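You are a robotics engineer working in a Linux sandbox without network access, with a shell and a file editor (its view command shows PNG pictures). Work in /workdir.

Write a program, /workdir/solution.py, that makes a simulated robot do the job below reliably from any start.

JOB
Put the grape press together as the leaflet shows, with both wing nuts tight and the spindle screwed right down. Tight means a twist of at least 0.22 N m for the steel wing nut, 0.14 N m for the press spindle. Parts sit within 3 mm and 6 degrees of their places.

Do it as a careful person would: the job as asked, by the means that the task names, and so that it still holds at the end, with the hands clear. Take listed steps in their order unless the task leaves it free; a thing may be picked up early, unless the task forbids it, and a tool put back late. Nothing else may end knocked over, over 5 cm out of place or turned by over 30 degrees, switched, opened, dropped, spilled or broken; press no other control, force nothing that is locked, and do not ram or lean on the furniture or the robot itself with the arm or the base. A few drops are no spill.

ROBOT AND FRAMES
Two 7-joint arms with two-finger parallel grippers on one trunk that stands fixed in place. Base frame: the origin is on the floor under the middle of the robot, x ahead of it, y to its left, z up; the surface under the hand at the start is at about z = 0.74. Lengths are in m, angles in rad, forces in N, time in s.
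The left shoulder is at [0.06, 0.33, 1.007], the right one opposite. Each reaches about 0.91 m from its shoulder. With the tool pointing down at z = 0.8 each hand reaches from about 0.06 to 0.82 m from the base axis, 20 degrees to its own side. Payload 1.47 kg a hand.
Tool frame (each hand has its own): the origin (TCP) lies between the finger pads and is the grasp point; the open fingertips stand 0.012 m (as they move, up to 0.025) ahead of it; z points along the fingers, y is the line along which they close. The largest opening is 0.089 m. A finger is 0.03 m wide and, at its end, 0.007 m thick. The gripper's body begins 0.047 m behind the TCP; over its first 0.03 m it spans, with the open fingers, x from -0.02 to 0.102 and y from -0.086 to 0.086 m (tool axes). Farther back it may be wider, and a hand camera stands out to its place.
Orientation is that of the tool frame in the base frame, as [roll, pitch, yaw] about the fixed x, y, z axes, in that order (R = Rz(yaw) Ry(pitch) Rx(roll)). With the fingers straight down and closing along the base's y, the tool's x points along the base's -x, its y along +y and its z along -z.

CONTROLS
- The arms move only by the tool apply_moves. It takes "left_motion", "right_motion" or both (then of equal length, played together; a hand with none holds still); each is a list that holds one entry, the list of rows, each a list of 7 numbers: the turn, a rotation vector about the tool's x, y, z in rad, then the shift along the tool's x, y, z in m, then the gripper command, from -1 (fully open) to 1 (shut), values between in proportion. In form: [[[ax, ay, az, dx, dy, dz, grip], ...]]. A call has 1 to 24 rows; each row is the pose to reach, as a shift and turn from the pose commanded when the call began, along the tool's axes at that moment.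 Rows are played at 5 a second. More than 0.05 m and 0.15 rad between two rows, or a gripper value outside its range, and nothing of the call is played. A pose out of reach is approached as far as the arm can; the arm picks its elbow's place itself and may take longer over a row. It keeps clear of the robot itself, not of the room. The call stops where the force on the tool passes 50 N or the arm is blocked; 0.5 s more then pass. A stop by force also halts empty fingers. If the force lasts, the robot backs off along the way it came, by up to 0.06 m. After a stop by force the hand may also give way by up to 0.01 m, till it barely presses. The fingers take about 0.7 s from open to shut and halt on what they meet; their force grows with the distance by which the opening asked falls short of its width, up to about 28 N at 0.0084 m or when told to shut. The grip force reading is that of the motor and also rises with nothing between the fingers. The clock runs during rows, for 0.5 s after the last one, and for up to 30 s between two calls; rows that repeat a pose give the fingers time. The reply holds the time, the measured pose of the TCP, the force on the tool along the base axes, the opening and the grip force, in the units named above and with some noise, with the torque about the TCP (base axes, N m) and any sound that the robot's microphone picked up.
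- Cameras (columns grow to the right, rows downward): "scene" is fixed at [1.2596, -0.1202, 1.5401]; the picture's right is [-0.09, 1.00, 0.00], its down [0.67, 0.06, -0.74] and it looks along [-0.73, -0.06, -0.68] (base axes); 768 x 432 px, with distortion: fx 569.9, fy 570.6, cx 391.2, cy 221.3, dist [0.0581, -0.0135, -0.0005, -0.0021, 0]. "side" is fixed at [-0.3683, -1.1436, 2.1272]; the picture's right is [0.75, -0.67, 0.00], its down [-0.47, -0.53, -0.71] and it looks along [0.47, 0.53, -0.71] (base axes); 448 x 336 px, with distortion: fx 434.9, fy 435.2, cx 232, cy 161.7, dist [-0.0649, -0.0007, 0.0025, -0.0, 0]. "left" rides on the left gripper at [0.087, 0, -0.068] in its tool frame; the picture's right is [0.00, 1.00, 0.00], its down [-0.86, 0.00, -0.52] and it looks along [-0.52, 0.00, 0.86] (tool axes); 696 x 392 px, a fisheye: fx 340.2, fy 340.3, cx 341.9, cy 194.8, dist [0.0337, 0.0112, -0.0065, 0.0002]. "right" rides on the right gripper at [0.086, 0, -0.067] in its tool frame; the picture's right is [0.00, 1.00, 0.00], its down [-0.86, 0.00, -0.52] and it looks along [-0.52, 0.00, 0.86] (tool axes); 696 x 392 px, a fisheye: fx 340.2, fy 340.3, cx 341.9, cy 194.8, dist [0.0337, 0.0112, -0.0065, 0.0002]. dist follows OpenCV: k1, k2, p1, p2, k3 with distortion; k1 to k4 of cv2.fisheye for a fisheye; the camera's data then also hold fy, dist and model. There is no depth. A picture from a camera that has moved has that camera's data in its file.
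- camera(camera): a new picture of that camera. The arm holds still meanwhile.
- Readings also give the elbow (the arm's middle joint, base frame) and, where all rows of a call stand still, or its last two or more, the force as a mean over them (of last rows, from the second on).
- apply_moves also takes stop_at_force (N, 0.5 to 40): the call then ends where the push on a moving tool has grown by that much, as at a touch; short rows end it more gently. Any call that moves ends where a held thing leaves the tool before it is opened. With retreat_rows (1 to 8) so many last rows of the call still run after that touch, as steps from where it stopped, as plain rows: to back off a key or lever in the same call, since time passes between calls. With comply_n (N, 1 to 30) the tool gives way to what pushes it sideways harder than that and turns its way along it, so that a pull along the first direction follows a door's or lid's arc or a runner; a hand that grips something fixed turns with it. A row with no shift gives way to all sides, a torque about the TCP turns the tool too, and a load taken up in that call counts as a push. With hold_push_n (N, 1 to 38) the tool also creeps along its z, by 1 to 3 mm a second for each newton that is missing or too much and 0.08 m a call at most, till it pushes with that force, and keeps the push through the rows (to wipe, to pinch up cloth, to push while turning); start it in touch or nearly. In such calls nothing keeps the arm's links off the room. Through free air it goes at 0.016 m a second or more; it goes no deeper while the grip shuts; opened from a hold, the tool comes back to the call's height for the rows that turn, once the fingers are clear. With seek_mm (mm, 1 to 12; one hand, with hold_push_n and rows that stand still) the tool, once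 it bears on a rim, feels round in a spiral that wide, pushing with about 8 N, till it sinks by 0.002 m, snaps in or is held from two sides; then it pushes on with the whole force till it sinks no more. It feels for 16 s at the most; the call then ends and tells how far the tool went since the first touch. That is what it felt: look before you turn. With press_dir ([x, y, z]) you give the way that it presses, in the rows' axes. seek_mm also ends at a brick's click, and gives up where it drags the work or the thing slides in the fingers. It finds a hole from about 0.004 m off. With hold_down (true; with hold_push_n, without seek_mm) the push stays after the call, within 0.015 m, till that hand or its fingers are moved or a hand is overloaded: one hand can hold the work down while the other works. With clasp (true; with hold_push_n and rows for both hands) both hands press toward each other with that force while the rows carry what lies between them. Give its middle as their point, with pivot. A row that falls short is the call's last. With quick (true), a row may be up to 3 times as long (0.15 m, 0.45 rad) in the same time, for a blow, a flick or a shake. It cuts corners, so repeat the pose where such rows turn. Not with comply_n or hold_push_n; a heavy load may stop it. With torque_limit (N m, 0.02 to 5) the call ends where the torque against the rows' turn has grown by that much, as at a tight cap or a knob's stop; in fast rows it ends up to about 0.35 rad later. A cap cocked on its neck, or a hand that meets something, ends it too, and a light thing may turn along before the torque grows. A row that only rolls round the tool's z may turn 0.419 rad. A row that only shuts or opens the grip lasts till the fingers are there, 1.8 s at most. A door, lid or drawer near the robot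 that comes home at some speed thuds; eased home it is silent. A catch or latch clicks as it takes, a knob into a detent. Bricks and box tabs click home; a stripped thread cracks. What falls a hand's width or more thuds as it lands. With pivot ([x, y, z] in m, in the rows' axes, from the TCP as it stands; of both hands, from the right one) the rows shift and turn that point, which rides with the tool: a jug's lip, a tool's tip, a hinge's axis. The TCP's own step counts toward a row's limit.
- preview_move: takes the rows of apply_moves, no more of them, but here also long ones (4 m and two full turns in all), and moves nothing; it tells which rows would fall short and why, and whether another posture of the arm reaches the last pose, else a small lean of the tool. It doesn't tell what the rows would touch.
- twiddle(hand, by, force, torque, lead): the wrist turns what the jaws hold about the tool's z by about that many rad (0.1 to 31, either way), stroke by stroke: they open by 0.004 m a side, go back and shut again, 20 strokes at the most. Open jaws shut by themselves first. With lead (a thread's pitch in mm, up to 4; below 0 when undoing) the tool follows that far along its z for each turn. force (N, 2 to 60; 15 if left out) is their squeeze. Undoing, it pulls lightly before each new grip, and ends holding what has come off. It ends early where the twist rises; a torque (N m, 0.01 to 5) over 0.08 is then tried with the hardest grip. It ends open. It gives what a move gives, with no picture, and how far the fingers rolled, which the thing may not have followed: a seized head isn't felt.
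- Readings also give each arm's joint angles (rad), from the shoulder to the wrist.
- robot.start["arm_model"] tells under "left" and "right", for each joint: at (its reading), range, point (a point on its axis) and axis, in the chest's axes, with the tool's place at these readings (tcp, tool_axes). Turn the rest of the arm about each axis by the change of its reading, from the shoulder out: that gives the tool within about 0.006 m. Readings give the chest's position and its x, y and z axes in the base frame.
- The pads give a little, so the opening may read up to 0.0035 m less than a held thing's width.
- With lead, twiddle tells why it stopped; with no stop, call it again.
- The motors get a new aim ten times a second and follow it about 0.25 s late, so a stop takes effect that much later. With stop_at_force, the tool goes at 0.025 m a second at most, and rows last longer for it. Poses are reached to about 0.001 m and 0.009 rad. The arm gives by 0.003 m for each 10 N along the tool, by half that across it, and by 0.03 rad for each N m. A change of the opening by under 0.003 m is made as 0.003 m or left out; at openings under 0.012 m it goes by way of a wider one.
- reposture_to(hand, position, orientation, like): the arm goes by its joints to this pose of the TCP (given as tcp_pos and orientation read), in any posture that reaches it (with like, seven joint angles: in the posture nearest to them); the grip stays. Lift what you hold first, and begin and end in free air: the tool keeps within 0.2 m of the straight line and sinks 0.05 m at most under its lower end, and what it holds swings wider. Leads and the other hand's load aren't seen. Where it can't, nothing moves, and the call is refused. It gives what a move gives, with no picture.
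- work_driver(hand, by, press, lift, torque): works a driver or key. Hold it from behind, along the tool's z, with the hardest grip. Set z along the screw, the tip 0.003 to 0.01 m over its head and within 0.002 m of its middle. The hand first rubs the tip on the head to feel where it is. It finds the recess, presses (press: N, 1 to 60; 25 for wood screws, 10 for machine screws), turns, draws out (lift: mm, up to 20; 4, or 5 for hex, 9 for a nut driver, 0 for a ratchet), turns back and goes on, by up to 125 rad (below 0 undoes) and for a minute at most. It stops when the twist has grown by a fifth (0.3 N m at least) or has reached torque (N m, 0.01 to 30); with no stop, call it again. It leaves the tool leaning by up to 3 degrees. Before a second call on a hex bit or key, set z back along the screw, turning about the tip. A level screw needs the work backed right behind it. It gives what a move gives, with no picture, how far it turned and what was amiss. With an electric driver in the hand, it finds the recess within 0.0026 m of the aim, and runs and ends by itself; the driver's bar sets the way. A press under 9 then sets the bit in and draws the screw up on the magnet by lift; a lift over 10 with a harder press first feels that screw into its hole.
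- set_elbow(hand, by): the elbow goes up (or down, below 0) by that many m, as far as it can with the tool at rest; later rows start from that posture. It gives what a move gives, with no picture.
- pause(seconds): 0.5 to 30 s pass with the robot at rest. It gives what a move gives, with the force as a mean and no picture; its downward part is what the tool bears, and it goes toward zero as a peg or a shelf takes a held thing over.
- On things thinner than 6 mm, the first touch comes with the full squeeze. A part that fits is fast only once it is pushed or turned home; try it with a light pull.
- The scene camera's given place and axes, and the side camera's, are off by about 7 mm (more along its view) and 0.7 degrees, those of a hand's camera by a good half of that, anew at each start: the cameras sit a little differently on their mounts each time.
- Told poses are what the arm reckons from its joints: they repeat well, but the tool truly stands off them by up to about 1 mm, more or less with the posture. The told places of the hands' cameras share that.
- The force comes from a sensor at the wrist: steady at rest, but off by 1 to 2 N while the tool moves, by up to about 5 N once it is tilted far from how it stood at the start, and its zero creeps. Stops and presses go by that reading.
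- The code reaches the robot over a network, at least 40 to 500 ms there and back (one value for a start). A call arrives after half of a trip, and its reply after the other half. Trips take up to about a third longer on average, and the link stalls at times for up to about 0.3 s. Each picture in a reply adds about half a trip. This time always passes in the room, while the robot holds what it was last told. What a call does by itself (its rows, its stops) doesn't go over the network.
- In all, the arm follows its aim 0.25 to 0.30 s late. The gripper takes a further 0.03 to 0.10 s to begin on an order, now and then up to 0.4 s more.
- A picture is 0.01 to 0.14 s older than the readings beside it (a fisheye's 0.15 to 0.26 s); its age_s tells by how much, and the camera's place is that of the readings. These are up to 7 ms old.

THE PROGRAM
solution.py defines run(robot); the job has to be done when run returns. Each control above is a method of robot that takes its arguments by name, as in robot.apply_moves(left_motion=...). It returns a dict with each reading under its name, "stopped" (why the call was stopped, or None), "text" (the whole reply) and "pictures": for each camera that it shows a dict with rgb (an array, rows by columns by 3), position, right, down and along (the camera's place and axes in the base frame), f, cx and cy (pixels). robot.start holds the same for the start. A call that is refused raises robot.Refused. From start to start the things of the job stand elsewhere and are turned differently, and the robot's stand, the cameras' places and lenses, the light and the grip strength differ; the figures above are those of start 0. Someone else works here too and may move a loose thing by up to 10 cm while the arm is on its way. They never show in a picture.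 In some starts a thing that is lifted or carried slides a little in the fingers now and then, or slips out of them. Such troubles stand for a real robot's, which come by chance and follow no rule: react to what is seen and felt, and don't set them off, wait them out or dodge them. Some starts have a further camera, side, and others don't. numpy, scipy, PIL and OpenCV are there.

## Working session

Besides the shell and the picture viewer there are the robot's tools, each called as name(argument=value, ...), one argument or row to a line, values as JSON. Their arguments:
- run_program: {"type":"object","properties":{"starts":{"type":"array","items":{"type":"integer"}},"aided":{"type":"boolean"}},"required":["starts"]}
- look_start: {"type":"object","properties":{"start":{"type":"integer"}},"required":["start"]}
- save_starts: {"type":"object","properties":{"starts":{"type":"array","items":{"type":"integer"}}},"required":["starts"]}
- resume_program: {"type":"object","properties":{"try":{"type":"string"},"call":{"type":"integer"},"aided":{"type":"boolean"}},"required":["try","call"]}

Start 0 reads:
time: 0.0
left_tcp_pos: [0.4535, 0.0934, 1.005]
left_orientation: [-3.142, 0.0, 3.141]
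left_wrist_force: [0.0, 0.0, 0.0]
left_ft_torque: [0.0, 0.0, 0.0]
left_width: 0.0888
left_grip_force: 0.0
left_joint angles: [0.496, -0.058, 0.045, 1.997, 0.002, 1.204, -2.602]
left_elbow: [0.0899, 0.3111, 1.3029]
right_tcp_pos: [0.406, -0.2959, 1.1099]
right_orientation: [-3.141, 0.0, 3.142]
right_wrist_force: [0.0, 0.0, 0.0]
right_ft_torque: [0.0, 0.0, 0.0]
right_width: 0.0888
right_grip_force: 0.1
right_joint angles: [1.395, -0.791, -0.803, 2.005, -0.545, 1.724, -2.468]
right_elbow: [0.065, -0.5169, 1.2389]
chest position: [-0.0001, 0.0001, 1.007]
chest axes: [[1.0, -0.0002, 0.0], [0.0002, 1.0, 0.0], [0.0, 0.0, 1.0]]
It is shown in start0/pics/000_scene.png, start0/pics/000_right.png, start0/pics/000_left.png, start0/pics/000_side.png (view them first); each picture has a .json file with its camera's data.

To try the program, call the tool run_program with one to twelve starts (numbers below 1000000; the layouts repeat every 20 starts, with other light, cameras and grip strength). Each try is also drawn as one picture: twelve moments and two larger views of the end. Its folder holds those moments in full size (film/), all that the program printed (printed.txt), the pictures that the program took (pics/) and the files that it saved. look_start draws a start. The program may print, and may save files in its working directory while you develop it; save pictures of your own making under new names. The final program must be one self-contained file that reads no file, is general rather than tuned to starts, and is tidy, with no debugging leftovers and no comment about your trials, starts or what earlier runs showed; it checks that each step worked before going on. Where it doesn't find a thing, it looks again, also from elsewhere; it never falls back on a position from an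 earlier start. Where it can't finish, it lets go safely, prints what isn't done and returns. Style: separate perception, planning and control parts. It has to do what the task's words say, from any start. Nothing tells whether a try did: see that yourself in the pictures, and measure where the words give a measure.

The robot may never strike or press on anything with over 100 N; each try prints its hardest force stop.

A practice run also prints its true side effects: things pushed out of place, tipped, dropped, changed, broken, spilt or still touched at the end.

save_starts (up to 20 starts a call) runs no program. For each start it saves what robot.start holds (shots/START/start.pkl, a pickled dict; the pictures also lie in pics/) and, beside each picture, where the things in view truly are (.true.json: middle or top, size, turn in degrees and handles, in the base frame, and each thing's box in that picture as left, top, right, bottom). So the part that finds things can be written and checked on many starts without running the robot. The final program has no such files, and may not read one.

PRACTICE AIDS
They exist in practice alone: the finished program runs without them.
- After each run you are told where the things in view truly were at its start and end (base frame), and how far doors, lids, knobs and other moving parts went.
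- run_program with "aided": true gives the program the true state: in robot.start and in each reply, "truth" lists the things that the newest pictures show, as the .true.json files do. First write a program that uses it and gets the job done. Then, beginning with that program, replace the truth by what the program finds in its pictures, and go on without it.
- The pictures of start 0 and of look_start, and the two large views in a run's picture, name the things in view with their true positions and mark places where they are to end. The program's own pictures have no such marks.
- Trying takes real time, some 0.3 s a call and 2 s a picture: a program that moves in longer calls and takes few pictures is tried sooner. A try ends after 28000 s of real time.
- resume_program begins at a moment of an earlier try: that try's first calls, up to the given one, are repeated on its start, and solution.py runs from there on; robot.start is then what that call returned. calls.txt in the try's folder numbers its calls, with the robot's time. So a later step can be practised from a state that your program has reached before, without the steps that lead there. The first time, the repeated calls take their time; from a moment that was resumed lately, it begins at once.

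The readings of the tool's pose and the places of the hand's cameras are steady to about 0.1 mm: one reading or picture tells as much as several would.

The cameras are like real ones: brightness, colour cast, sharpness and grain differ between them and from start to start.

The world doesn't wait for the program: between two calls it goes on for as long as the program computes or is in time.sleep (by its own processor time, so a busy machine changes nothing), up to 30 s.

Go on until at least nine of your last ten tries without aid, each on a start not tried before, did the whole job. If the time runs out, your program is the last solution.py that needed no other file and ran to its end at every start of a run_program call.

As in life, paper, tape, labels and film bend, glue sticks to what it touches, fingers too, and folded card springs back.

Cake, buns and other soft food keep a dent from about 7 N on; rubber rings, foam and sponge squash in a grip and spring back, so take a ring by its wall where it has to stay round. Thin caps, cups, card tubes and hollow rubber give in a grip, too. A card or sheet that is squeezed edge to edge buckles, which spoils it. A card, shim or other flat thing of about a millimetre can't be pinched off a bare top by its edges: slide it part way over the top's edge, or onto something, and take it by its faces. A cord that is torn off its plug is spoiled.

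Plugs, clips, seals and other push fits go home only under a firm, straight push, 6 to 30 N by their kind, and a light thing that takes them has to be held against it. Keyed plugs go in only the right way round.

```bash
cd /workdir; ls -laR . | head -50; cat start0/pics/*.json; nproc; free -g
```

```text
.:
total 16
drwxr-xr-x  4 agent agent 4096 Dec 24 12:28 .
drwxr-xr-x 22 root  root  4096 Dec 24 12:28 ..
drwxr-xr-x  2 agent agent 4096 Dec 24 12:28 pics
drwxr-xr-x  3 agent agent 4096 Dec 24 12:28 start0

./pics:
total 8
drwxr-xr-x 2 agent agent 4096 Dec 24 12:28 .
drwxr-xr-x 4 agent agent 4096 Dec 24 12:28 ..

./start0:
total 12
drwxr-xr-x 3 agent agent 4096 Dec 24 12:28 .
drwxr-xr-x 4 agent agent 4096 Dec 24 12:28 ..
drwxr-xr-x 2 agent agent 4096 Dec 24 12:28 pics

./start0/pics:
total 1588
drwxr-xr-x 2 agent agent   4096 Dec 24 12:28 .
drwxr-xr-x 3 agent agent   4096 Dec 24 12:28 ..
-rw-r--r-- 1 agent agent    271 Jan  1  1970 000_left.json
-rw-r--r-- 1 agent agent 390916 Jan  1  1970 000_left.png
-rw-r--r-- 1 agent agent    272 Jan  1  1970 000_right.json
-rw-r--r-- 1 agent agent 426502 Jan  1  1970 000_right.png
-rw-r--r-- 1 agent agent    279 Jan  1  1970 000_scene.json
-rw-r--r-- 1 agent agent 511711 Jan  1  1970 000_scene.png
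-rw-r--r-- 1 agent agent    277 Jan  1  1970 000_side.json
-rw-r--r-- 1 agent agent 264575 Jan  1  1970 000_side.png
{"position": [0.3673, 0.0931, 1.0727], "right": [0.0012, 1.0, 0.0009], "down": [0.8563, -0.0015, 0.5165], "along": [0.5165, 0.0002, -0.8563], "f": 340.2, "cx": 341.9, "cy": 194.8, "fy": 340.3, "dist": [0.0337, 0.0112, -0.0065, 0.0002], "model": "fisheye", "age_s": 0.213}{"position": [0.3209, -0.2966, 1.1776], "right": [0.002, 1.0, 0.0001], "down": [0.8562, -0.0017, 0.5166], "along": [0.5166, -0.0009, -0.8562], "f": 340.2, "cx": 341.9, "cy": 194.8, "fy": 340.3, "dist": [0.0337, 0.0112, -0.0065, 0.0002], "model": "fisheye", "age_s": 0.193}{"position": [1.2596, -0.1202, 1.5401], "right": [-0.0877, 0.9961, 0.0], "down": [0.6739, 0.0594, -0.7364], "along": [-0.7336, -0.0646, -0.6765], "f": 569.9, "cx": 391.2, "cy": 221.3, "fy": 570.6, "dist": [0.0581, -0.0135, -0.0005, -0.0021, 0], "model": "radial", "age_s": 0.093}{"position": [-0.3683, -1.1436, 2.1272], "right": [0.7465, -0.6654, 0.0], "down": [-0.4698, -0.5271, -0.7081], "along": [0.4712, 0.5286, -0.7061], "f": 434.9, "cx": 232.0, "cy": 161.7, "fy": 435.2, "dist": [-0.0649, -0.0007, 0.0025, -0.0, 0], "model": "radial", "age_s": 0.102}2
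               total        used        free      shared  buff/cache   available
Mem:               3           0           3           0           0           3
Swap:              0           0           0
```

View /workdir/start0/pics/000_scene.png

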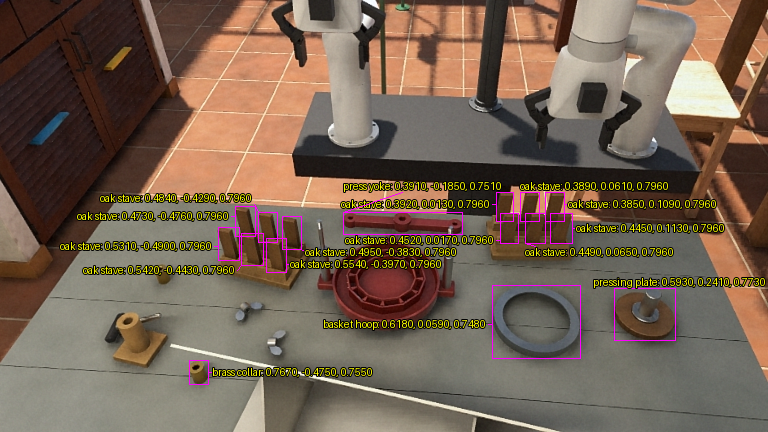

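View /workdir/start0/pics/000_right.png

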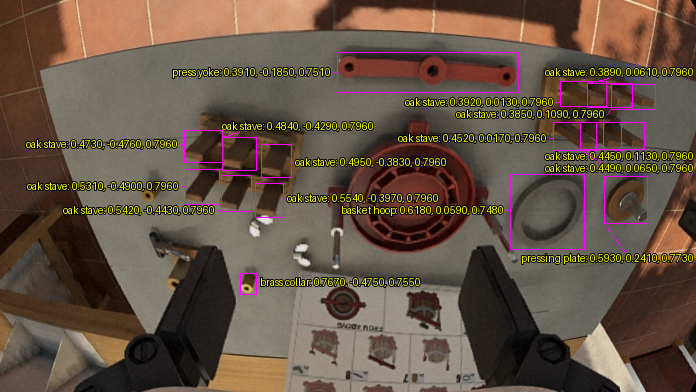

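View /workdir/start0/pics/000_left.png

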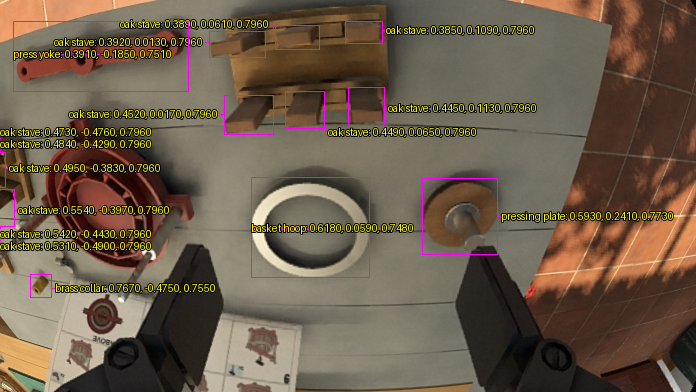

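View /workdir/start0/pics/000_side.png

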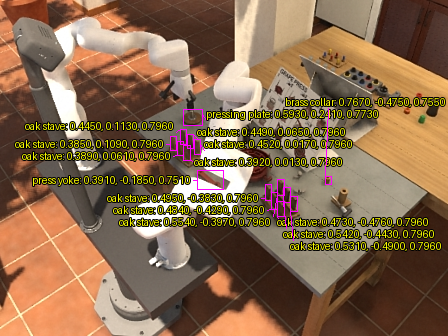

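save_starts(
  starts=[0,1,2,3,4,5,6,7,8,9,10,11,12,13,14,15,16,17,18,19],
)

```text
shots/0: start.pkl, pics/000_scene.true.json, pics/000_right.true.json, pics/000_left.true.json, pics/000_side.true.json
shots/1: start.pkl, pics/000_scene.true.json, pics/000_right.true.json, pics/000_left.true.json, pics/000_side.true.json
shots/2: start.pkl, pics/000_scene.true.json, pics/000_right.true.json, pics/000_left.true.json, pics/000_side.true.json
shots/3: start.pkl, pics/000_scene.true.json, pics/000_right.true.json, pics/000_left.true.json, pics/000_side.true.json
shots/4: start.pkl, pics/000_scene.true.json, pics/000_right.true.json, pics/000_left.true.json, pics/000_side.true.json
shots/5: start.pkl, pics/000_scene.true.json, pics/000_right.true.json, pics/000_left.true.json, pics/000_side.true.json
shots/6: start.pkl, pics/000_scene.true.json, pics/000_right.true.json, pics/000_left.true.json, pics/000_side.true.json
shots/7: start.pkl, pics/000_scene.true.json, pics/000_right.true.json, pics/000_left.true.json, pics/000_side.true.json
shots/8: start.pkl, pics/000_scene.true.json, pics/000_right.true.json, pics/000_left.true.json, pics/000_side.true.json
shots/9: start.pkl, pics/000_scene.true.json, pics/000_right.true.json, pics/000_left.true.json, pics/000_side.true.json
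shots/10: start.pkl, pics/000_scene.true.json, pics/000_right.true.json, pics/000_left.true.json, pics/000_side.true.json
shots/11: start.pkl, pics/000_scene.true.json, pics/000_right.true.json, pics/000_left.true.json, pics/000_side.true.json
shots/12: start.pkl, pics/000_scene.true.json, pics/000_right.true.json, pics/000_left.true.json, pics/000_side.true.json
shots/13: start.pkl, pics/000_scene.true.json, pics/000_right.true.json, pics/000_left.true.json, pics/000_side.true.json
shots/14: start.pkl, pics/000_scene.true.json, pics/000_right.true.json, pics/000_left.true.json, pics/000_side.true.json
shots/15: start.pkl, pics/000_scene.true.json, pics/000_right.true.json, pics/000_left.true.json, pics/000_side.true.json
shots/16: start.pkl, pics/000_scene.true.json, pics/000_right.true.json, pics/000_left.true.json, pics/000_side.true.json
shots/17: start.pkl, pics/000_scene.true.json, pics/000_right.true.json, pics/000_left.true.json, pics/000_side.true.json
shots/18: start.pkl, pics/000_scene.true.json, pics/000_right.true.json, pics/000_left.true.json, pics/000_side.true.json
shots/19: start.pkl, pics/000_scene.true.json, pics/000_right.true.json, pics/000_left.true.json, pics/000_side.true.json
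```

```bash
cd /workdir; ls -la . shots shots/0 shots/0/pics; python3 -c "
import sys, numpy, scipy, cv2, PIL; print(sys.version, numpy.__version__, scipy.__version__, cv2.__version__, PIL.__version__)"; pip list 2>/dev/null
```

```text
.:
total 20
drwxr-xr-x  5 agent agent 4096 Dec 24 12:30 .
drwxr-xr-x 22 root  root  4096 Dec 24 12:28 ..
drwxr-xr-x  2 agent agent 4096 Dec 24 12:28 pics
drwxr-xr-x 22 agent agent 4096 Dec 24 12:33 shots
drwxr-xr-x  3 agent agent 4096 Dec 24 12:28 start0

shots:
total 88
drwxr-xr-x 22 agent agent 4096 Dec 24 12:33 .
drwxr-xr-x  5 agent agent 4096 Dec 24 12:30 ..
drwxr-xr-x  3 agent agent 4096 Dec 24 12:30 0
drwxr-xr-x  3 agent agent 4096 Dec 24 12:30 1
drwxr-xr-x  3 agent agent 4096 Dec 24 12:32 10
drwxr-xr-x  3 agent agent 4096 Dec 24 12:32 11
drwxr-xr-x  3 agent agent 4096 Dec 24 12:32 12
drwxr-xr-x  3 agent agent 4096 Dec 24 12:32 13
drwxr-xr-x  3 agent agent 4096 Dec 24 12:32 14
drwxr-xr-x  3 agent agent 4096 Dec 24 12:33 15
drwxr-xr-x  3 agent agent 4096 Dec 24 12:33 16
drwxr-xr-x  3 agent agent 4096 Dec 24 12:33 17
drwxr-xr-x  3 agent agent 4096 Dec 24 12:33 18
drwxr-xr-x  3 agent agent 4096 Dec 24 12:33 19
drwxr-xr-x  3 agent agent 4096 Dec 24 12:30 2
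drwxr-xr-x  3 agent agent 4096 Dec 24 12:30 3
drwxr-xr-x  3 agent agent 4096 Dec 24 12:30 4
drwxr-xr-x  3 agent agent 4096 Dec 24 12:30 5
drwxr-xr-x  3 agent agent 4096 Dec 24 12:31 6
drwxr-xr-x  3 agent agent 4096 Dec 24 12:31 7
drwxr-xr-x  3 agent agent 4096 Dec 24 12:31 8
drwxr-xr-x  3 agent agent 4096 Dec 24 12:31 9

shots/0:
total 3032
drwxr-xr-x  3 agent agent    4096 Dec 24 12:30 .
drwxr-xr-x 22 agent agent    4096 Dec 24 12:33 ..
drwxr-xr-x  2 agent agent    4096 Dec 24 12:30 pics
-rw-r--r--  1 agent agent 3089369 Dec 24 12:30 start.pkl

shots/0/pics:
total 1576
drwxr-xr-x 2 agent agent   4096 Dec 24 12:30 .
drwxr-xr-x 3 agent agent   4096 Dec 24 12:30 ..
-rw-r--r-- 1 agent agent    271 Jan  1  1970 000_left.json
-rw-r--r-- 1 agent agent 380736 Jan  1  1970 000_left.png
-rw-r--r-- 1 agent agent   2750 Jan  1  1970 000_left.true.json
-rw-r--r-- 1 agent agent    272 Jan  1  1970 000_right.json
-rw-r--r-- 1 agent agent 419377 Jan  1  1970 000_right.png
-rw-r--r-- 1 agent agent   2763 Jan  1  1970 000_right.true.json
-rw-r--r-- 1 agent agent    279 Jan  1  1970 000_scene.json
-rw-r--r-- 1 agent agent 515050 Jan  1  1970 000_scene.png
-rw-r--r-- 1 agent agent   2768 Jan  1  1970 000_scene.true.json
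-rw-r--r-- 1 agent agent    277 Jan  1  1970 000_side.json
-rw-r--r-- 1 agent agent 253661 Jan  1  1970 000_side.png
-rw-r--r-- 1 agent agent   2739 Jan  1  1970 000_side.true.json
3.13.15 (main, Aug  5 2026, 12:25:43) [GCC 15.3.0] 2.3.5 1.16.1 4.12.0 12.3.0
```

```bash
cd /workdir; cat shots/0/pics/000_scene.true.json; echo; python3 -c "
import pickle
d=pickle.load(open('shots/0/start.pkl','rb'))
for k,v in d.items():
    if k=='pictures':
        for c,p in v.items(): print(c,{a:(b if a!='rgb' else b.shape) for a,b in p.items()})
    else: print(k,':',v)
"
```

```text
{"time_s": 0.0, "things": [{"name": "oak stave", "centre": [0.385, 0.109, 0.796], "size": [0.024, 0.01, 0.085], "yaw": -86.0, "tilt": 0, "foot_top_z": [0.754, 0.839], "box": [545, 192, 564, 221]}, {"name": "oak stave", "centre": [0.389, 0.061, 0.796], "size": [0.024, 0.01, 0.085], "yaw": -86.0, "tilt": 0, "foot_top_z": [0.754, 0.839], "box": [520, 192, 539, 221]}, {"name": "oak stave", "centre": [0.392, 0.013, 0.796], "size": [0.024, 0.01, 0.085], "yaw": -86.0, "tilt": 0, "foot_top_z": [0.754, 0.839], "box": [496, 192, 513, 221]}, {"name": "oak stave", "centre": [0.445, 0.113, 0.796], "size": [0.024, 0.01, 0.085], "yaw": -86.0, "tilt": 0, "foot_top_z": [0.754, 0.839], "box": [550, 213, 572, 243]}, {"name": "oak stave", "centre": [0.449, 0.065, 0.796], "size": [0.024, 0.01, 0.085], "yaw": -86.0, "tilt": 0, "foot_top_z": [0.754, 0.839], "box": [525, 213, 545, 243]}, {"name": "oak stave", "centre": [0.452, 0.017, 0.796], "size": [0.024, 0.01, 0.085], "yaw": -86.0, "tilt": 0, "foot_top_z": [0.754, 0.839], "box": [500, 213, 518, 243]}, {"name": "oak stave", "centre": [0.495, -0.383, 0.796], "size": [0.024, 0.01, 0.085], "yaw": -103.0, "tilt": 0, "foot_top_z": [0.754, 0.839], "box": [282, 216, 301, 249]}, {"name":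 "oak stave", "centre": [0.484, -0.429, 0.796], "size": [0.024, 0.01, 0.085], "yaw": -103.0, "tilt": 0, "foot_top_z": [0.754, 0.839], "box": [258, 212, 277, 242]}, {"name": "oak stave", "centre": [0.473, -0.476, 0.796], "size": [0.024, 0.01, 0.085], "yaw": -103.0, "tilt": 0, "foot_top_z": [0.754, 0.839], "box": [235, 206, 255, 236]}, {"name": "oak stave", "centre": [0.554, -0.397, 0.796], "size": [0.024, 0.01, 0.085], "yaw": -103.0, "tilt": 0, "foot_top_z": [0.754, 0.839], "box": [266, 238, 286, 272]}, {"name": "oak stave", "centre": [0.542, -0.443, 0.796], "size": [0.024, 0.01, 0.085], "yaw": -103.0, "tilt": 0, "foot_top_z": [0.754, 0.839], "box": [241, 233, 263, 265]}, {"name": "oak stave", "centre": [0.531, -0.49, 0.796], "size": [0.024, 0.01, 0.085], "yaw": -103.0, "tilt": 0, "foot_top_z": [0.754, 0.839], "box": [218, 227, 239, 260]}, {"name": "pressing plate", "centre": [0.593, 0.241, 0.773], "size": [0.094, 0.094, 0.066], "yaw": 109.0, "tilt": 0, "foot_top_z": [0.74, 0.806], "box": [614, 288, 675, 340]}, {"name": "basket hoop", "centre": [0.618, 0.059, 0.748], "size": [0.141, 0.141, 0.016], "yaw": -89.0, "tilt": 0, "foot_top_z": [0.74, 0.756], "box": [492, 285, 580, 358]}, {"name": "press yoke", "centre": [0.391, -0.185, 0.751], "size": [0.24, 0.034, 0.022], "yaw": -91.0, "tilt": 0, "foot_top_z": [0.74, 0.762], "box": [343, 212, 462, 234]}, {"name": "brass collar", "centre": [0.767, -0.475, 0.755], "size": [0.022, 0.022, 0.03], "yaw": -53.0, "tilt": 0, "foot_top_z": [0.74, 0.77], "box": [189, 360, 208, 384]}]}
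stopped : None
text : time: 0.0
left_tcp_pos: [0.4535, 0.0934, 1.005]
left_orientation: [-3.142, 0.0, 3.141]
left_wrist_force: [0.0, 0.0, 0.0]
left_ft_torque: [0.0, 0.0, 0.0]
left_width: 0.0888
left_grip_force: 0.0
left_joint angles: [0.496, -0.058, 0.045, 1.997, 0.002, 1.204, -2.602]
left_elbow: [0.0899, 0.3111, 1.3029]
right_tcp_pos: [0.406, -0.2959, 1.1099]
right_orientation: [-3.141, 0.0, 3.142]
right_wrist_force: [0.0, 0.0, 0.0]
right_ft_torque: [0.0, 0.0, 0.0]
right_width: 0.0888
right_grip_force: 0.1
right_joint angles: [1.395, -0.791, -0.803, 2.005, -0.545, 1.724, -2.468]
right_elbow: [0.065, -0.5169, 1.2389]
chest position: [-0.0001, 0.0001, 1.007]
chest axes: [[1.0, -0.0002, 0.0], [0.0002, 1.0, 0.0], [0.0, 0.0, 1.0]]
time : 0.0
left_tcp_pos : [0.4535, 0.0934, 1.005]
left_orientation : [-3.142, 0.0, 3.141]
left_wrist_force : [0.0, 0.0, 0.0]
left_ft_torque : [0.0, 0.0, 0.0]
left_width : 0.0888
left_grip_force : 0.0
left_joint angles : [0.496, -0.058, 0.045, 1.997, 0.002, 1.204, -2.602]
left_elbow : [0.0899, 0.3111, 1.3029]
right_tcp_pos : [0.406, -0.2959, 1.1099]
right_orientation : [-3.141, 0.0, 3.142]
right_wrist_force : [0.0, 0.0, 0.0]
right_ft_torque : [0.0, 0.0, 0.0]
right_width : 0.0888
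right_grip_force : 0.1
right_joint angles : [1.395, -0.791, -0.803, 2.005, -0.545, 1.724, -2.468]
right_elbow : [0.065, -0.5169, 1.2389]
chest position : [-0.0001, 0.0001, 1.007]
chest axes : [[1.0, -0.0002, 0.0], [0.0002, 1.0, 0.0], [0.0, 0.0, 1.0]]
scene {'position': array([ 1.2596, -0.1202,  1.5401]), 'right': array([-0.0877,  0.9961,  0.    ]), 'down': array([ 0.6739,  0.0594, -0.7364]), 'along': array([-0.7336, -0.0646, -0.6765]), 'f': 569.9, 'cx': 391.2, 'cy': 221.3, 'fy': 570.6, 'dist': array([ 0.0581, -0.0135, -0.0005, -0.0021,  0.    ]), 'model': 'radial', 'age_s': 0.093, 'rgb': (432, 768, 3)}
right {'position': array([ 0.3209, -0.2966,  1.1776]), 'right': array([2.e-03, 1.e+00, 1.e-04]), 'down': array([ 0.8562, -0.0017,  0.5166]), 'along': array([ 0.5166, -0.0009, -0.8562]), 'f': 340.2, 'cx': 341.9, 'cy': 194.8, 'fy': 340.3, 'dist': array([ 0.0337,  0.0112, -0.0065,  0.0002]), 'model': 'fisheye', 'age_s': 0.193, 'rgb': (392, 696, 3)}
left {'position': array([0.3673, 0.0931, 1.0727]), 'right': array([1.2e-03, 1.0e+00, 9.0e-04]), 'down': array([ 0.8563, -0.0015,  0.5165]), 'along': array([ 5.165e-01,  2.000e-04, -8.563e-01]), 'f': 340.2, 'cx': 341.9, 'cy': 194.8, 'fy': 340.3, 'dist': array([ 0.0337,  0.0112, -0.0065,  0.0002]), 'model': 'fisheye', 'age_s': 0.213, 'rgb': (392, 696, 3)}
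side {'position': array([-0.3683, -1.1436,  2.1272]), 'right': array([ 0.7465, -0.6654,  0.    ]), 'down': array([-0.4698, -0.5271, -0.7081]), 'along': array([ 0.4712,  0.5286, -0.7061]), 'f': 434.9, 'cx': 232.0, 'cy': 161.7, 'fy': 435.2, 'dist': array([-0.0649, -0.0007,  0.0025, -0.    ,  0.    ]), 'model': 'radial', 'age_s': 0.102, 'rgb': (336, 448, 3)}
arm_model : {'left': {'at': [0.49515, -0.05777, 0.04503, 1.99613, 0.00244, 1.2034, -2.60246], 'range': [[-3.05433, 3.05433], [-2.02458, 2.05949], [-3.05433, 3.05433], [-0.05236, 3.15905], [-3.05433, 3.05433], [-1.65806, 3.10669], [-3.05433, 3.05433]], 'point': [[0.06, 0.33, 0.0], [0.06, 0.33, 0.0], [0.0451, 0.338, 0.2925], [0.0901, 0.3111, 0.2955], [0.3881, 0.1325, 0.2448], [0.3881, 0.1325, 0.2448], [0.4533, 0.0935, 0.1477]], 'axis': [[0.0, 0.0, -1.0], [0.4751, 0.8799, 0.0], [0.0508, -0.0274, -0.9983], [0.5143, 0.8576, 0.0026], [-0.8008, 0.4791, 0.3594], [0.5135, 0.8581, 0.0003], [0.0001, -0.0004, 1.0]], 'slides': [False, False, False, False, False, False, False], 'tcp': [0.4533, 0.0936, -0.0021], 'tool_axes': [[-1.0, 0.0001, 0.0001], [0.0001, 1.0, 0.0004], [-0.0001, 0.0004, -1.0]]}, 'right': {'at': [1.39452, -0.79133, -0.8025, 2.00469, -0.54402, 1.72439, -2.46772], 'range': [[-3.05433, 3.05433], [-2.02458, 2.05949], [-3.05433, 3.05433], [-0.05236, 3.15905], [-3.05433, 3.05433], [-1.65806, 3.10669], [-3.05433, 3.05433]], 'point': [[0.06, -0.33, 0.0], [0.06, -0.33, 0.0], [0.0235, -0.5352, 0.206], [0.0651, -0.5166, 0.2319], [0.3468, -0.3431, 0.3498], [0.3468, -0.3431, 0.3498], [0.4062, -0.2957, 0.2528]], 'axis': [[0.0, 0.0, 1.0], [-0.9845, 0.1753, 0.0], [-0.1247, -0.7003, 0.7029], [-0.5955, 0.6195, 0.5115], [0.7725, 0.6163, 0.1529], [-0.6236, 0.7817, 0.0], [0.0, 0.0, -1.0]], 'slides': [False, False, False, False, False, False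, False], 'tcp': [0.4062, -0.2957, 0.103], 'tool_axes': [[-1.0, 0.0004, 0.0], [0.0004, 1.0, 0.0], [0.0, 0.0, -1.0]]}}
```

```bash
cd /workdir; mkdir -p v; python3 -c "
from PIL import Image
for name,rng in (('a',range(0,10)),('b',range(10,20))):
    W=Image.new('RGB',(768*2,300*5))
    for i,s in enumerate(rng):
        im=Image.open(f'shots/{s}/pics/000_scene.png')
        print(s,im.size)
        W.paste(im.crop((0,132,768,432)),((i%2)*768,(i//2)*300))
    W.save(f'v/scenes_{name}.png')
"
```

```text
0 (768, 432)
1 (768, 432)
2 (768, 432)
3 (768, 432)
4 (768, 432)
5 (768, 432)
6 (768, 432)
7 (768, 432)
8 (768, 432)
9 (768, 432)
10 (768, 432)
11 (768, 432)
12 (768, 432)
13 (768, 432)
14 (768, 432)
15 (768, 432)
16 (768, 432)
17 (768, 432)
18 (768, 432)
19 (768, 432)
```

View /workdir/v/scenes_a.png

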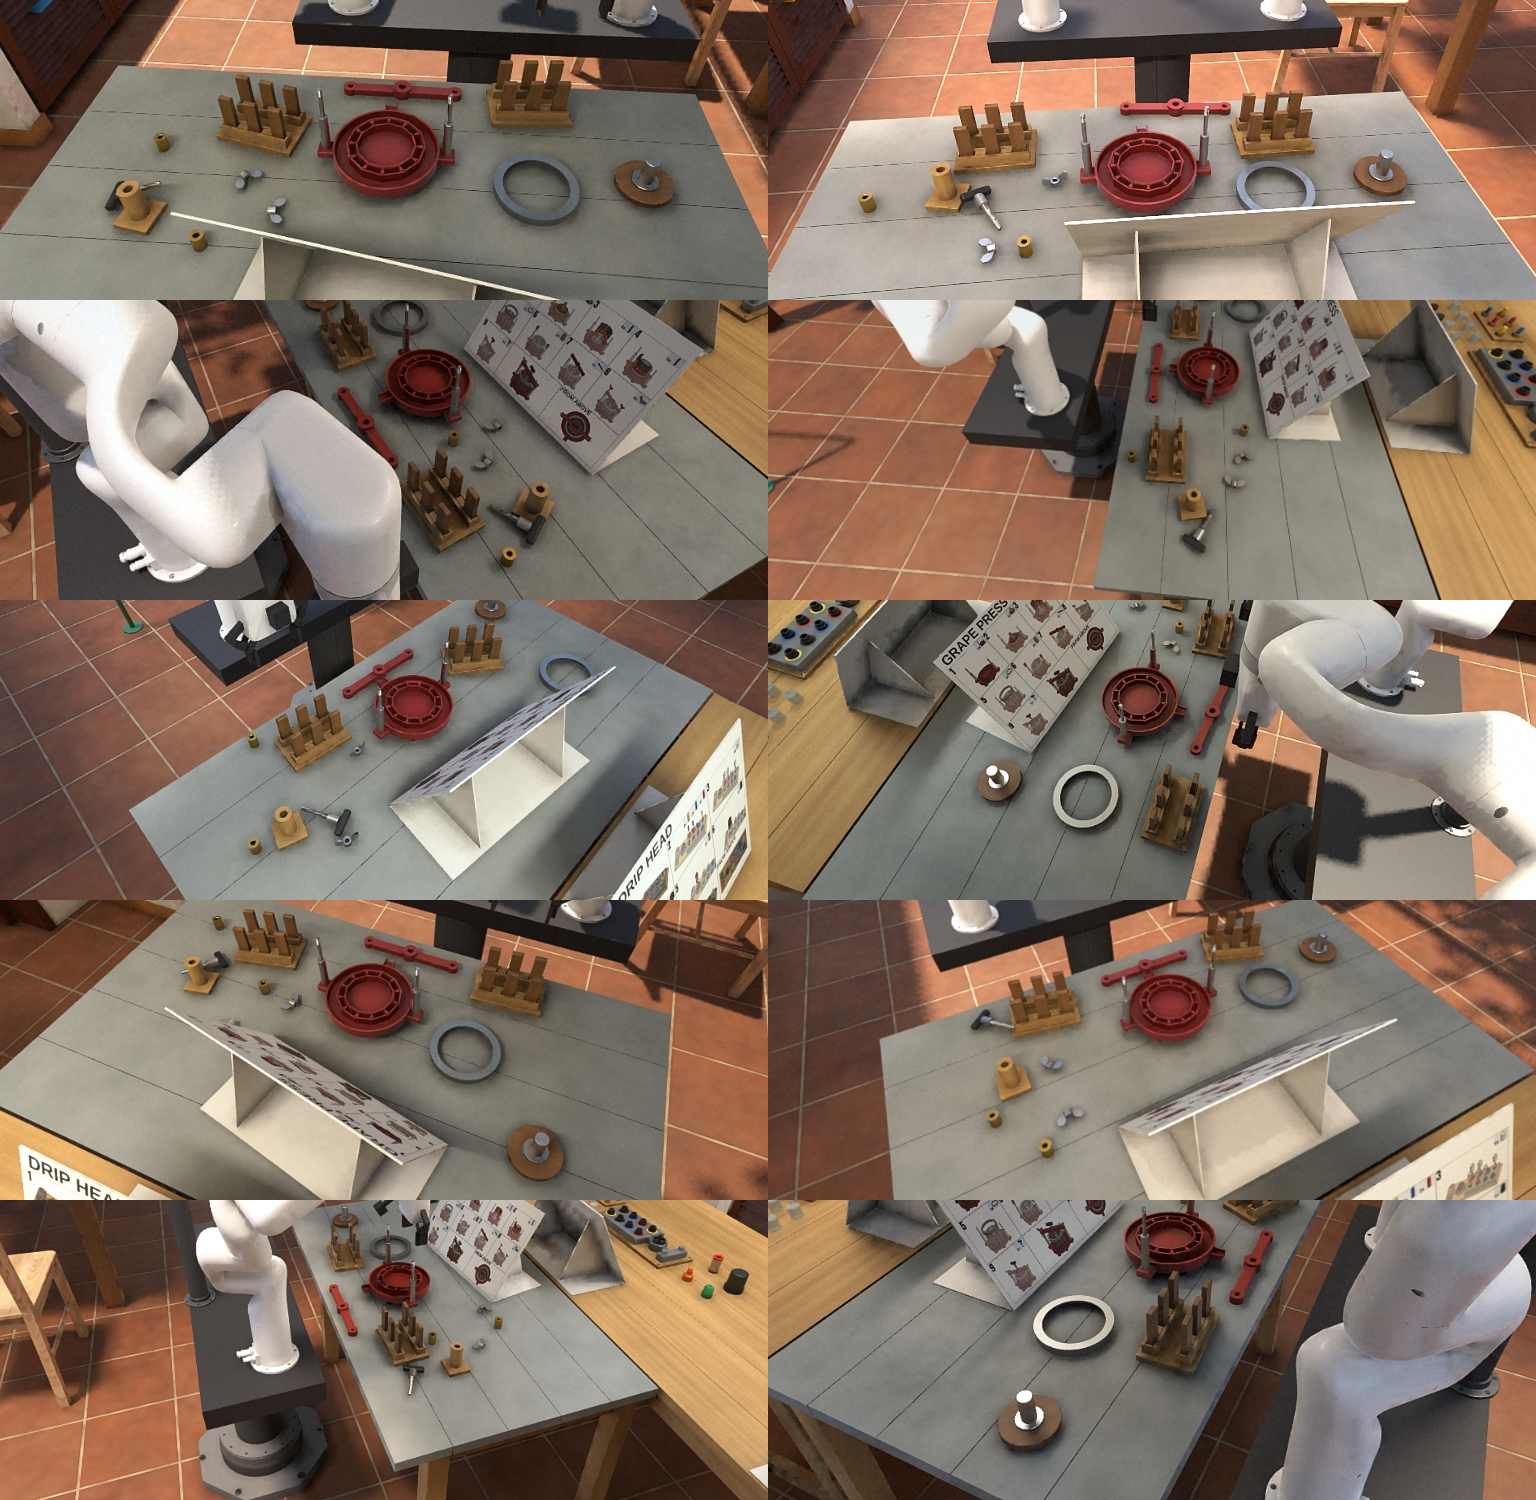

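View /workdir/v/scenes_b.png

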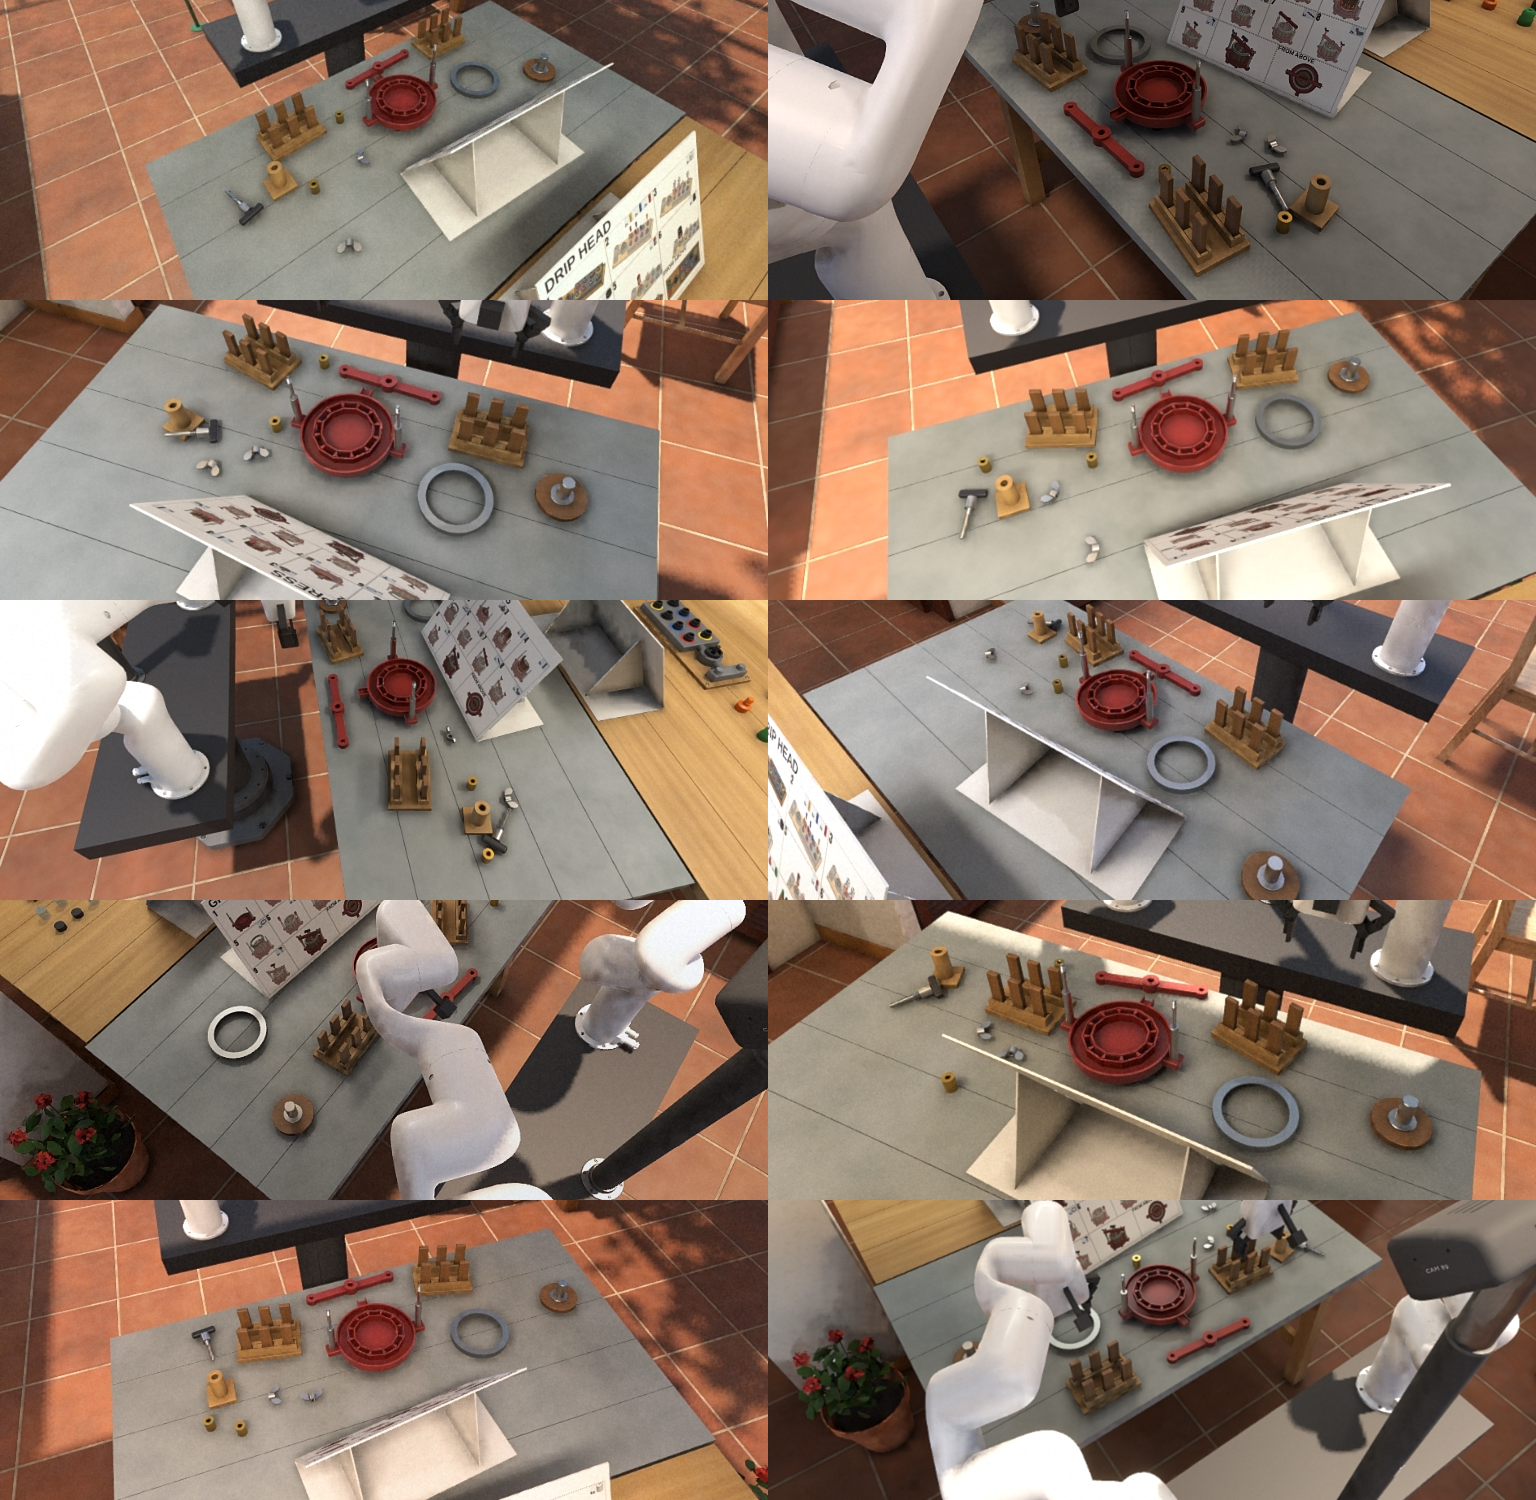

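```bash
cd /workdir; python3 -c "
import json,glob,pickle
import numpy as np
for s in range(20):
    T={}
    for f in glob.glob(f'shots/{s}/pics/*.true.json'):
        for t in json.load(open(f))['things']:
            T[(t['name'],tuple(t['centre']))]=t
    d=pickle.load(open(f'shots/{s}/start.pkl','rb'))
    print('==',s,'L',d['left_tcp_pos'],'R',d['right_tcp_pos'],list(d['pictures']), d['chest position'])
    st=[t for t in T.values() if t['name']=='oak stave']
    for side in (1,-1):
        g=[t for t in st if (t['centre'][1]>-0.15)==(side>0)]
        if g: print('   staves',len(g),np.mean([t['centre'] for t in g],0).round(3),g[0]['yaw'],g[0]['size'])
    print('   ','; '.join(f\"{t['name']} {t['centre']} {t['yaw']}\" for t in T.values() if t['name']!='oak stave'))
"
```

```text
== 0 L [0.4535, 0.0934, 1.005] R [0.406, -0.2959, 1.1099] ['scene', 'right', 'left', 'side'] [-0.0001, 0.0001, 1.007]
   staves 6 [0.419 0.063 0.796] -86.0 [0.024, 0.01, 0.085]
   staves 6 [ 0.513 -0.436  0.796] -103.0 [0.024, 0.01, 0.085]
    pressing plate [0.593, 0.241, 0.773] 109.0; basket hoop [0.618, 0.059, 0.748] -89.0; press yoke [0.391, -0.185, 0.751] -91.0; brass collar [0.767, -0.475, 0.755] -53.0
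== 1 L [0.3809, 0.5696, 1.0953] R [0.3912, -0.2457, 1.0441] ['scene', 'right', 'left', 'side'] [0.0, 0.0, 1.0072]
   staves 6 [0.582 0.164 0.796] -89.0 [0.024, 0.01, 0.085]
   staves 6 [ 0.574 -0.386  0.796] -88.0 [0.024, 0.01, 0.085]
    pressing plate [0.706, 0.339, 0.773] 159.0; basket hoop [0.728, 0.133, 0.748] 96.0; press yoke [0.474, -0.021, 0.751] 85.0; brass collar [0.817, -0.309, 0.755] 26.0
== 2 L [0.4631, 0.0136, 1.0436] R [0.2552, -0.6796, 1.0221] ['scene', 'right', 'left', 'side'] [0.0001, -0.0, 1.007]
   staves 6 [0.518 0.019 0.796] -90.0 [0.024, 0.01, 0.085]
   staves 6 [ 0.498 -0.469  0.796] -87.0 [0.024, 0.01, 0.085]
    pressing plate [0.532, 0.209, 0.773] 55.0; basket hoop [0.692, 0.051, 0.748] -87.0; press yoke [0.456, -0.235, 0.751] -87.0; brass collar [0.6, -0.352, 0.755] -141.0
== 3 L [0.389, 0.0458, 1.083] R [0.3661, -0.2828, 1.076] ['scene', 'right', 'left', 'side'] [0.0001, -0.0002, 1.0069]
   staves 6 [0.447 0.033 0.796] -90.0 [0.024, 0.01, 0.085]
   staves 6 [ 0.424 -0.486  0.796] -89.0 [0.024, 0.01, 0.085]
    pressing plate [0.501, 0.22, 0.773] 14.0; basket hoop [0.661, 0.138, 0.748] -98.0; press yoke [0.367, -0.197, 0.751] 91.0; brass collar [0.333, -0.502, 0.755] 121.0
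== 4 L [0.4535, 0.0932, 1.0261] R [0.4707, -0.4357, 1.0103] ['scene', 'right', 'left', 'side'] [0.0, 0.0001, 1.0069]
   staves 6 [0.603 0.049 0.796] -125.0 [0.024, 0.01, 0.085]
   staves 6 [ 0.522 -0.426  0.796] -95.0 [0.024, 0.01, 0.085]
    pressing plate [0.505, 0.258, 0.773] 30.0; basket hoop [0.817, 0.179, 0.748] -151.0; press yoke [0.469, -0.168, 0.751] -91.0; brass collar [0.433, -0.529, 0.755] -55.0
== 5 L [0.3755, 0.1095, 1.093] R [0.4225, -0.1894, 1.0452] ['scene', 'right', 'left', 'side'] [0.0002, 0.0002, 1.007]
   staves 6 [0.468 0.178 0.796] -90.0 [0.024, 0.01, 0.085]
   staves 6 [ 0.502 -0.332  0.796] -86.0 [0.024, 0.01, 0.085]
    pressing plate [0.856, 0.233, 0.773] -13.0; basket hoop [0.66, 0.207, 0.748] -92.0; press yoke [0.448, -0.082, 0.751] -97.0; brass collar [0.602, -0.321, 0.755] 47.0
== 6 L [0.4533, 0.2023, 1.0111] R [0.4198, -0.1947, 1.0879] ['scene', 'right', 'left', 'side'] [-0.0001, -0.0001, 1.007]
   staves 6 [0.42  0.218 0.796] -86.0 [0.024, 0.01, 0.085]
   staves 6 [ 0.513 -0.339  0.796] -78.0 [0.024, 0.01, 0.085]
    pressing plate [0.757, 0.348, 0.773] 80.0; basket hoop [0.608, 0.176, 0.748] -92.0; press yoke [0.399, -0.025, 0.751] -90.0; brass collar [0.625, -0.287, 0.755] -172.0
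== 7 L [0.4057, 0.2244, 1.0788] R [0.4369, -0.1522, 1.0477] ['scene', 'right', 'left', 'side'] [0.0, -0.0, 1.0071]
   staves 6 [0.495 0.254 0.796] -109.0 [0.024, 0.01, 0.085]
   staves 6 [ 0.496 -0.259  0.796] -101.0 [0.024, 0.01, 0.085]
    pressing plate [0.613, 0.449, 0.773] 66.0; basket hoop [0.659, 0.254, 0.748] -87.0; press yoke [0.464, 0.014, 0.751] -91.0; brass collar [0.813, -0.35, 0.755] -17.0
== 8 L [0.4463, 0.1216, 1.0138] R [0.4579, -0.2959, 1.0327] ['scene', 'right', 'left', 'side'] [-0.0002, -0.0002, 1.007]
   staves 6 [0.368 0.075 0.796] -94.0 [0.024, 0.01, 0.085]
   staves 6 [ 0.392 -0.393  0.796] -88.0 [0.024, 0.01, 0.085]
    pressing plate [0.434, 0.31, 0.773] -131.0; basket hoop [0.527, 0.078, 0.748] -102.0; press yoke [0.282, -0.196, 0.751] -91.0; brass collar [0.476, -0.41, 0.755] 172.0
== 9 L [0.383, 0.0858, 1.0728] R [0.3898, -0.2497, 1.0467] ['scene', 'right', 'left', 'side'] [0.0002, -0.0, 1.0071]
   staves 6 [0.35  0.122 0.796] -86.0 [0.024, 0.01, 0.085]
   staves 6 [ 0.364 -0.358  0.796] -115.0 [0.024, 0.01, 0.085]
    pressing plate [0.474, 0.384, 0.773] 69.0; basket hoop [0.53, 0.177, 0.748] 79.0; press yoke [0.303, -0.125, 0.751] -87.0; brass collar [0.529, -0.298, 0.755] -63.0
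== 10 L [0.3809, 0.0893, 1.0684] R [0.3935, -0.2421, 1.0907] ['scene', 'right', 'left', 'side'] [0.0001, 0.0001, 1.0069]
   staves 6 [0.423 0.12  0.796] -91.0 [0.024, 0.01, 0.085]
   staves 6 [ 0.479 -0.434  0.796] -88.0 [0.024, 0.01, 0.085]
    pressing plate [0.709, 0.27, 0.773] -8.0; basket hoop [0.62, 0.087, 0.748] -100.0; press yoke [0.411, -0.111, 0.751] -87.0; brass collar [0.511, -0.309, 0.755] 20.0
== 11 L [0.3893, 0.0411, 1.0565] R [0.3878, -0.2529, 1.1103] ['scene', 'right', 'left', 'side'] [-0.0001, 0.0001, 1.0071]
   staves 6 [0.511 0.052 0.796] -85.0 [0.024, 0.01, 0.085]
   staves 6 [ 0.478 -0.475  0.796] -99.0 [0.024, 0.01, 0.085]
    pressing plate [0.573, 0.212, 0.773] 166.0; basket hoop [0.68, 0.015, 0.748] -88.0; press yoke [0.472, -0.212, 0.751] -88.0; brass collar [0.501, -0.364, 0.755] 162.0
== 12 L [0.427, 0.1779, 1.023] R [0.4343, -0.1589, 1.0312] ['scene', 'right', 'left', 'side'] [-0.0002, -0.0001, 1.0069]
   staves 6 [0.43  0.222 0.796] -88.0 [0.024, 0.01, 0.085]
   staves 6 [ 0.389 -0.314  0.796] -105.0 [0.024, 0.01, 0.085]
    pressing plate [0.516, 0.376, 0.773] -73.0; basket hoop [0.583, 0.189, 0.748] 9.0; press yoke [0.364, -0.018, 0.751] -92.0; brass collar [0.353, -0.178, 0.755] 10.0
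== 13 L [0.4335, 0.1604, 1.034] R [0.3737, -0.1181, 1.085] ['scene', 'right', 'left', 'side'] [-0.0002, -0.0, 1.007]
   staves 6 [0.452 0.206 0.796] -101.0 [0.024, 0.01, 0.085]
   staves 6 [ 0.456 -0.289  0.796] -109.0 [0.024, 0.01, 0.085]
    pressing plate [0.547, 0.384, 0.773] -159.0; basket hoop [0.611, 0.186, 0.748] -91.0; press yoke [0.397, -0.042, 0.751] -83.0; brass collar [0.566, -0.25, 0.755] 82.0
== 14 L [0.4527, 0.0969, 1.0443] R [0.372, -0.2754, 1.11] ['scene', 'right', 'left', 'side'] [-0.0002, -0.0001, 1.0071]
   staves 6 [0.486 0.027 0.796] -78.0 [0.024, 0.01, 0.085]
   staves 6 [ 0.58  -0.463  0.796] -103.0 [0.024, 0.01, 0.085]
    pressing plate [0.491, 0.211, 0.773] -109.0; basket hoop [0.788, 0.13, 0.748] -4.0; press yoke [0.445, -0.223, 0.751] -91.0; brass collar [0.696, -0.67, 0.755] 134.0
== 15 L [0.4311, 0.1679, 1.0103] R [0.4228, -0.1884, 1.0619] ['scene', 'right', 'left', 'side'] [0.0001, 0.0001, 1.0071]
   staves 6 [0.557 0.181 0.796] -96.0 [0.024, 0.01, 0.085]
   staves 6 [ 0.552 -0.322  0.796] -99.0 [0.024, 0.01, 0.085]
    pressing plate [0.796, 0.39, 0.773] 76.0; basket hoop [0.708, 0.125, 0.748] -1.0; press yoke [0.51, -0.101, 0.751] -90.0; brass collar [0.731, -0.252, 0.755] -4.0
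== 16 L [0.3865, 0.0631, 1.0899] R [0.4487, -0.3473, 1.0713] ['scene', 'right', 'left', 'side'] [-0.0001, -0.0, 1.0071]
   staves 6 [0.539 0.07  0.796] -86.0 [0.024, 0.01, 0.085]
   staves 6 [ 0.539 -0.378  0.796] -56.0 [0.024, 0.01, 0.085]
    pressing plate [0.524, 0.285, 0.773] 52.0; basket hoop [0.77, 0.21, 0.748] 55.0; press yoke [0.407, -0.164, 0.751] -96.0; brass collar [0.663, -0.398, 0.755] 15.0
== 17 L [0.4176, 0.1989, 1.0191] R [0.4058, -0.2224, 1.0857] ['scene', 'right', 'left', 'side'] [0.0002, -0.0, 1.007]
   staves 6 [0.393 0.122 0.796] -106.0 [0.024, 0.01, 0.085]
   staves 6 [ 0.499 -0.318  0.796] -91.0 [0.024, 0.01, 0.085]
    pressing plate [0.477, 0.388, 0.773] -6.0; basket hoop [0.558, 0.169, 0.748] -92.0; press yoke [0.342, -0.128, 0.751] -77.0; brass collar [0.38, -0.325, 0.755] 4.0
== 18 L [0.3476, 0.1803, 1.1046] R [0.3736, -0.1169, 1.1044] ['scene', 'right', 'left', 'side'] [-0.0, 0.0, 1.0069]
   staves 6 [0.484 0.229 0.796] -105.0 [0.024, 0.01, 0.085]
   staves 6 [ 0.538 -0.241  0.796] -101.0 [0.024, 0.01, 0.085]
    pressing plate [0.645, 0.485, 0.773] 59.0; basket hoop [0.682, 0.246, 0.748] -87.0; press yoke [0.437, -0.008, 0.751] -87.0; brass collar [0.752, -0.342, 0.755] 91.0
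== 19 L [0.4699, 0.2541, 1.0107] R [0.3619, -0.1494, 1.0839] ['scene', 'right', 'left', 'side'] [0.0003, 0.0, 1.007]
   staves 6 [0.441 0.203 0.796] -92.0 [0.024, 0.01, 0.085]
   staves 6 [ 0.531 -0.29   0.796] -94.0 [0.024, 0.01, 0.085]
    pressing plate [0.676, 0.424, 0.773] -45.0; basket hoop [0.624, 0.184, 0.748] -99.0; press yoke [0.397, -0.078, 0.751] -95.0; brass collar [0.717, -0.07, 0.755] 136.0
```

look_start(
  start=3,
)

```text
time: 0.0
left_tcp_pos: [0.389, 0.0458, 1.083]
left_orientation: [3.141, 0.0, 3.142]
left_wrist_force: [0.0, 0.0, 0.0]
left_ft_torque: [0.0, 0.0, 0.0]
left_width: 0.0888
left_grip_force: 0.1
left_joint angles: [0.569, -0.15, 0.131, 1.871, 0.019, 1.421, -2.445]
left_elbow: [0.0629, 0.3201, 1.304]
right_tcp_pos: [0.3661, -0.2828, 1.076]
right_orientation: [3.141, 0.0, -3.141]
right_wrist_force: [0.0, 0.0, 0.0]
right_ft_torque: [0.0, 0.0, 0.0]
right_width: 0.0888
right_grip_force: 0.1
right_joint angles: [1.241, -0.85, -0.684, 2.215, -0.497, 1.641, -2.431]
right_elbow: [0.0291, -0.524, 1.2312]
chest position: [0.0001, -0.0002, 1.0069]
chest axes: [[1.0, -0.0002, 0.0], [0.0002, 1.0, 0.0], [0.0, 0.0, 1.0]]
pictures: runs/002_start3/pics/000_scene.png, runs/002_start3/pics/000_right.png, runs/002_start3/pics/000_left.png, runs/002_start3/pics/000_side.png
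```

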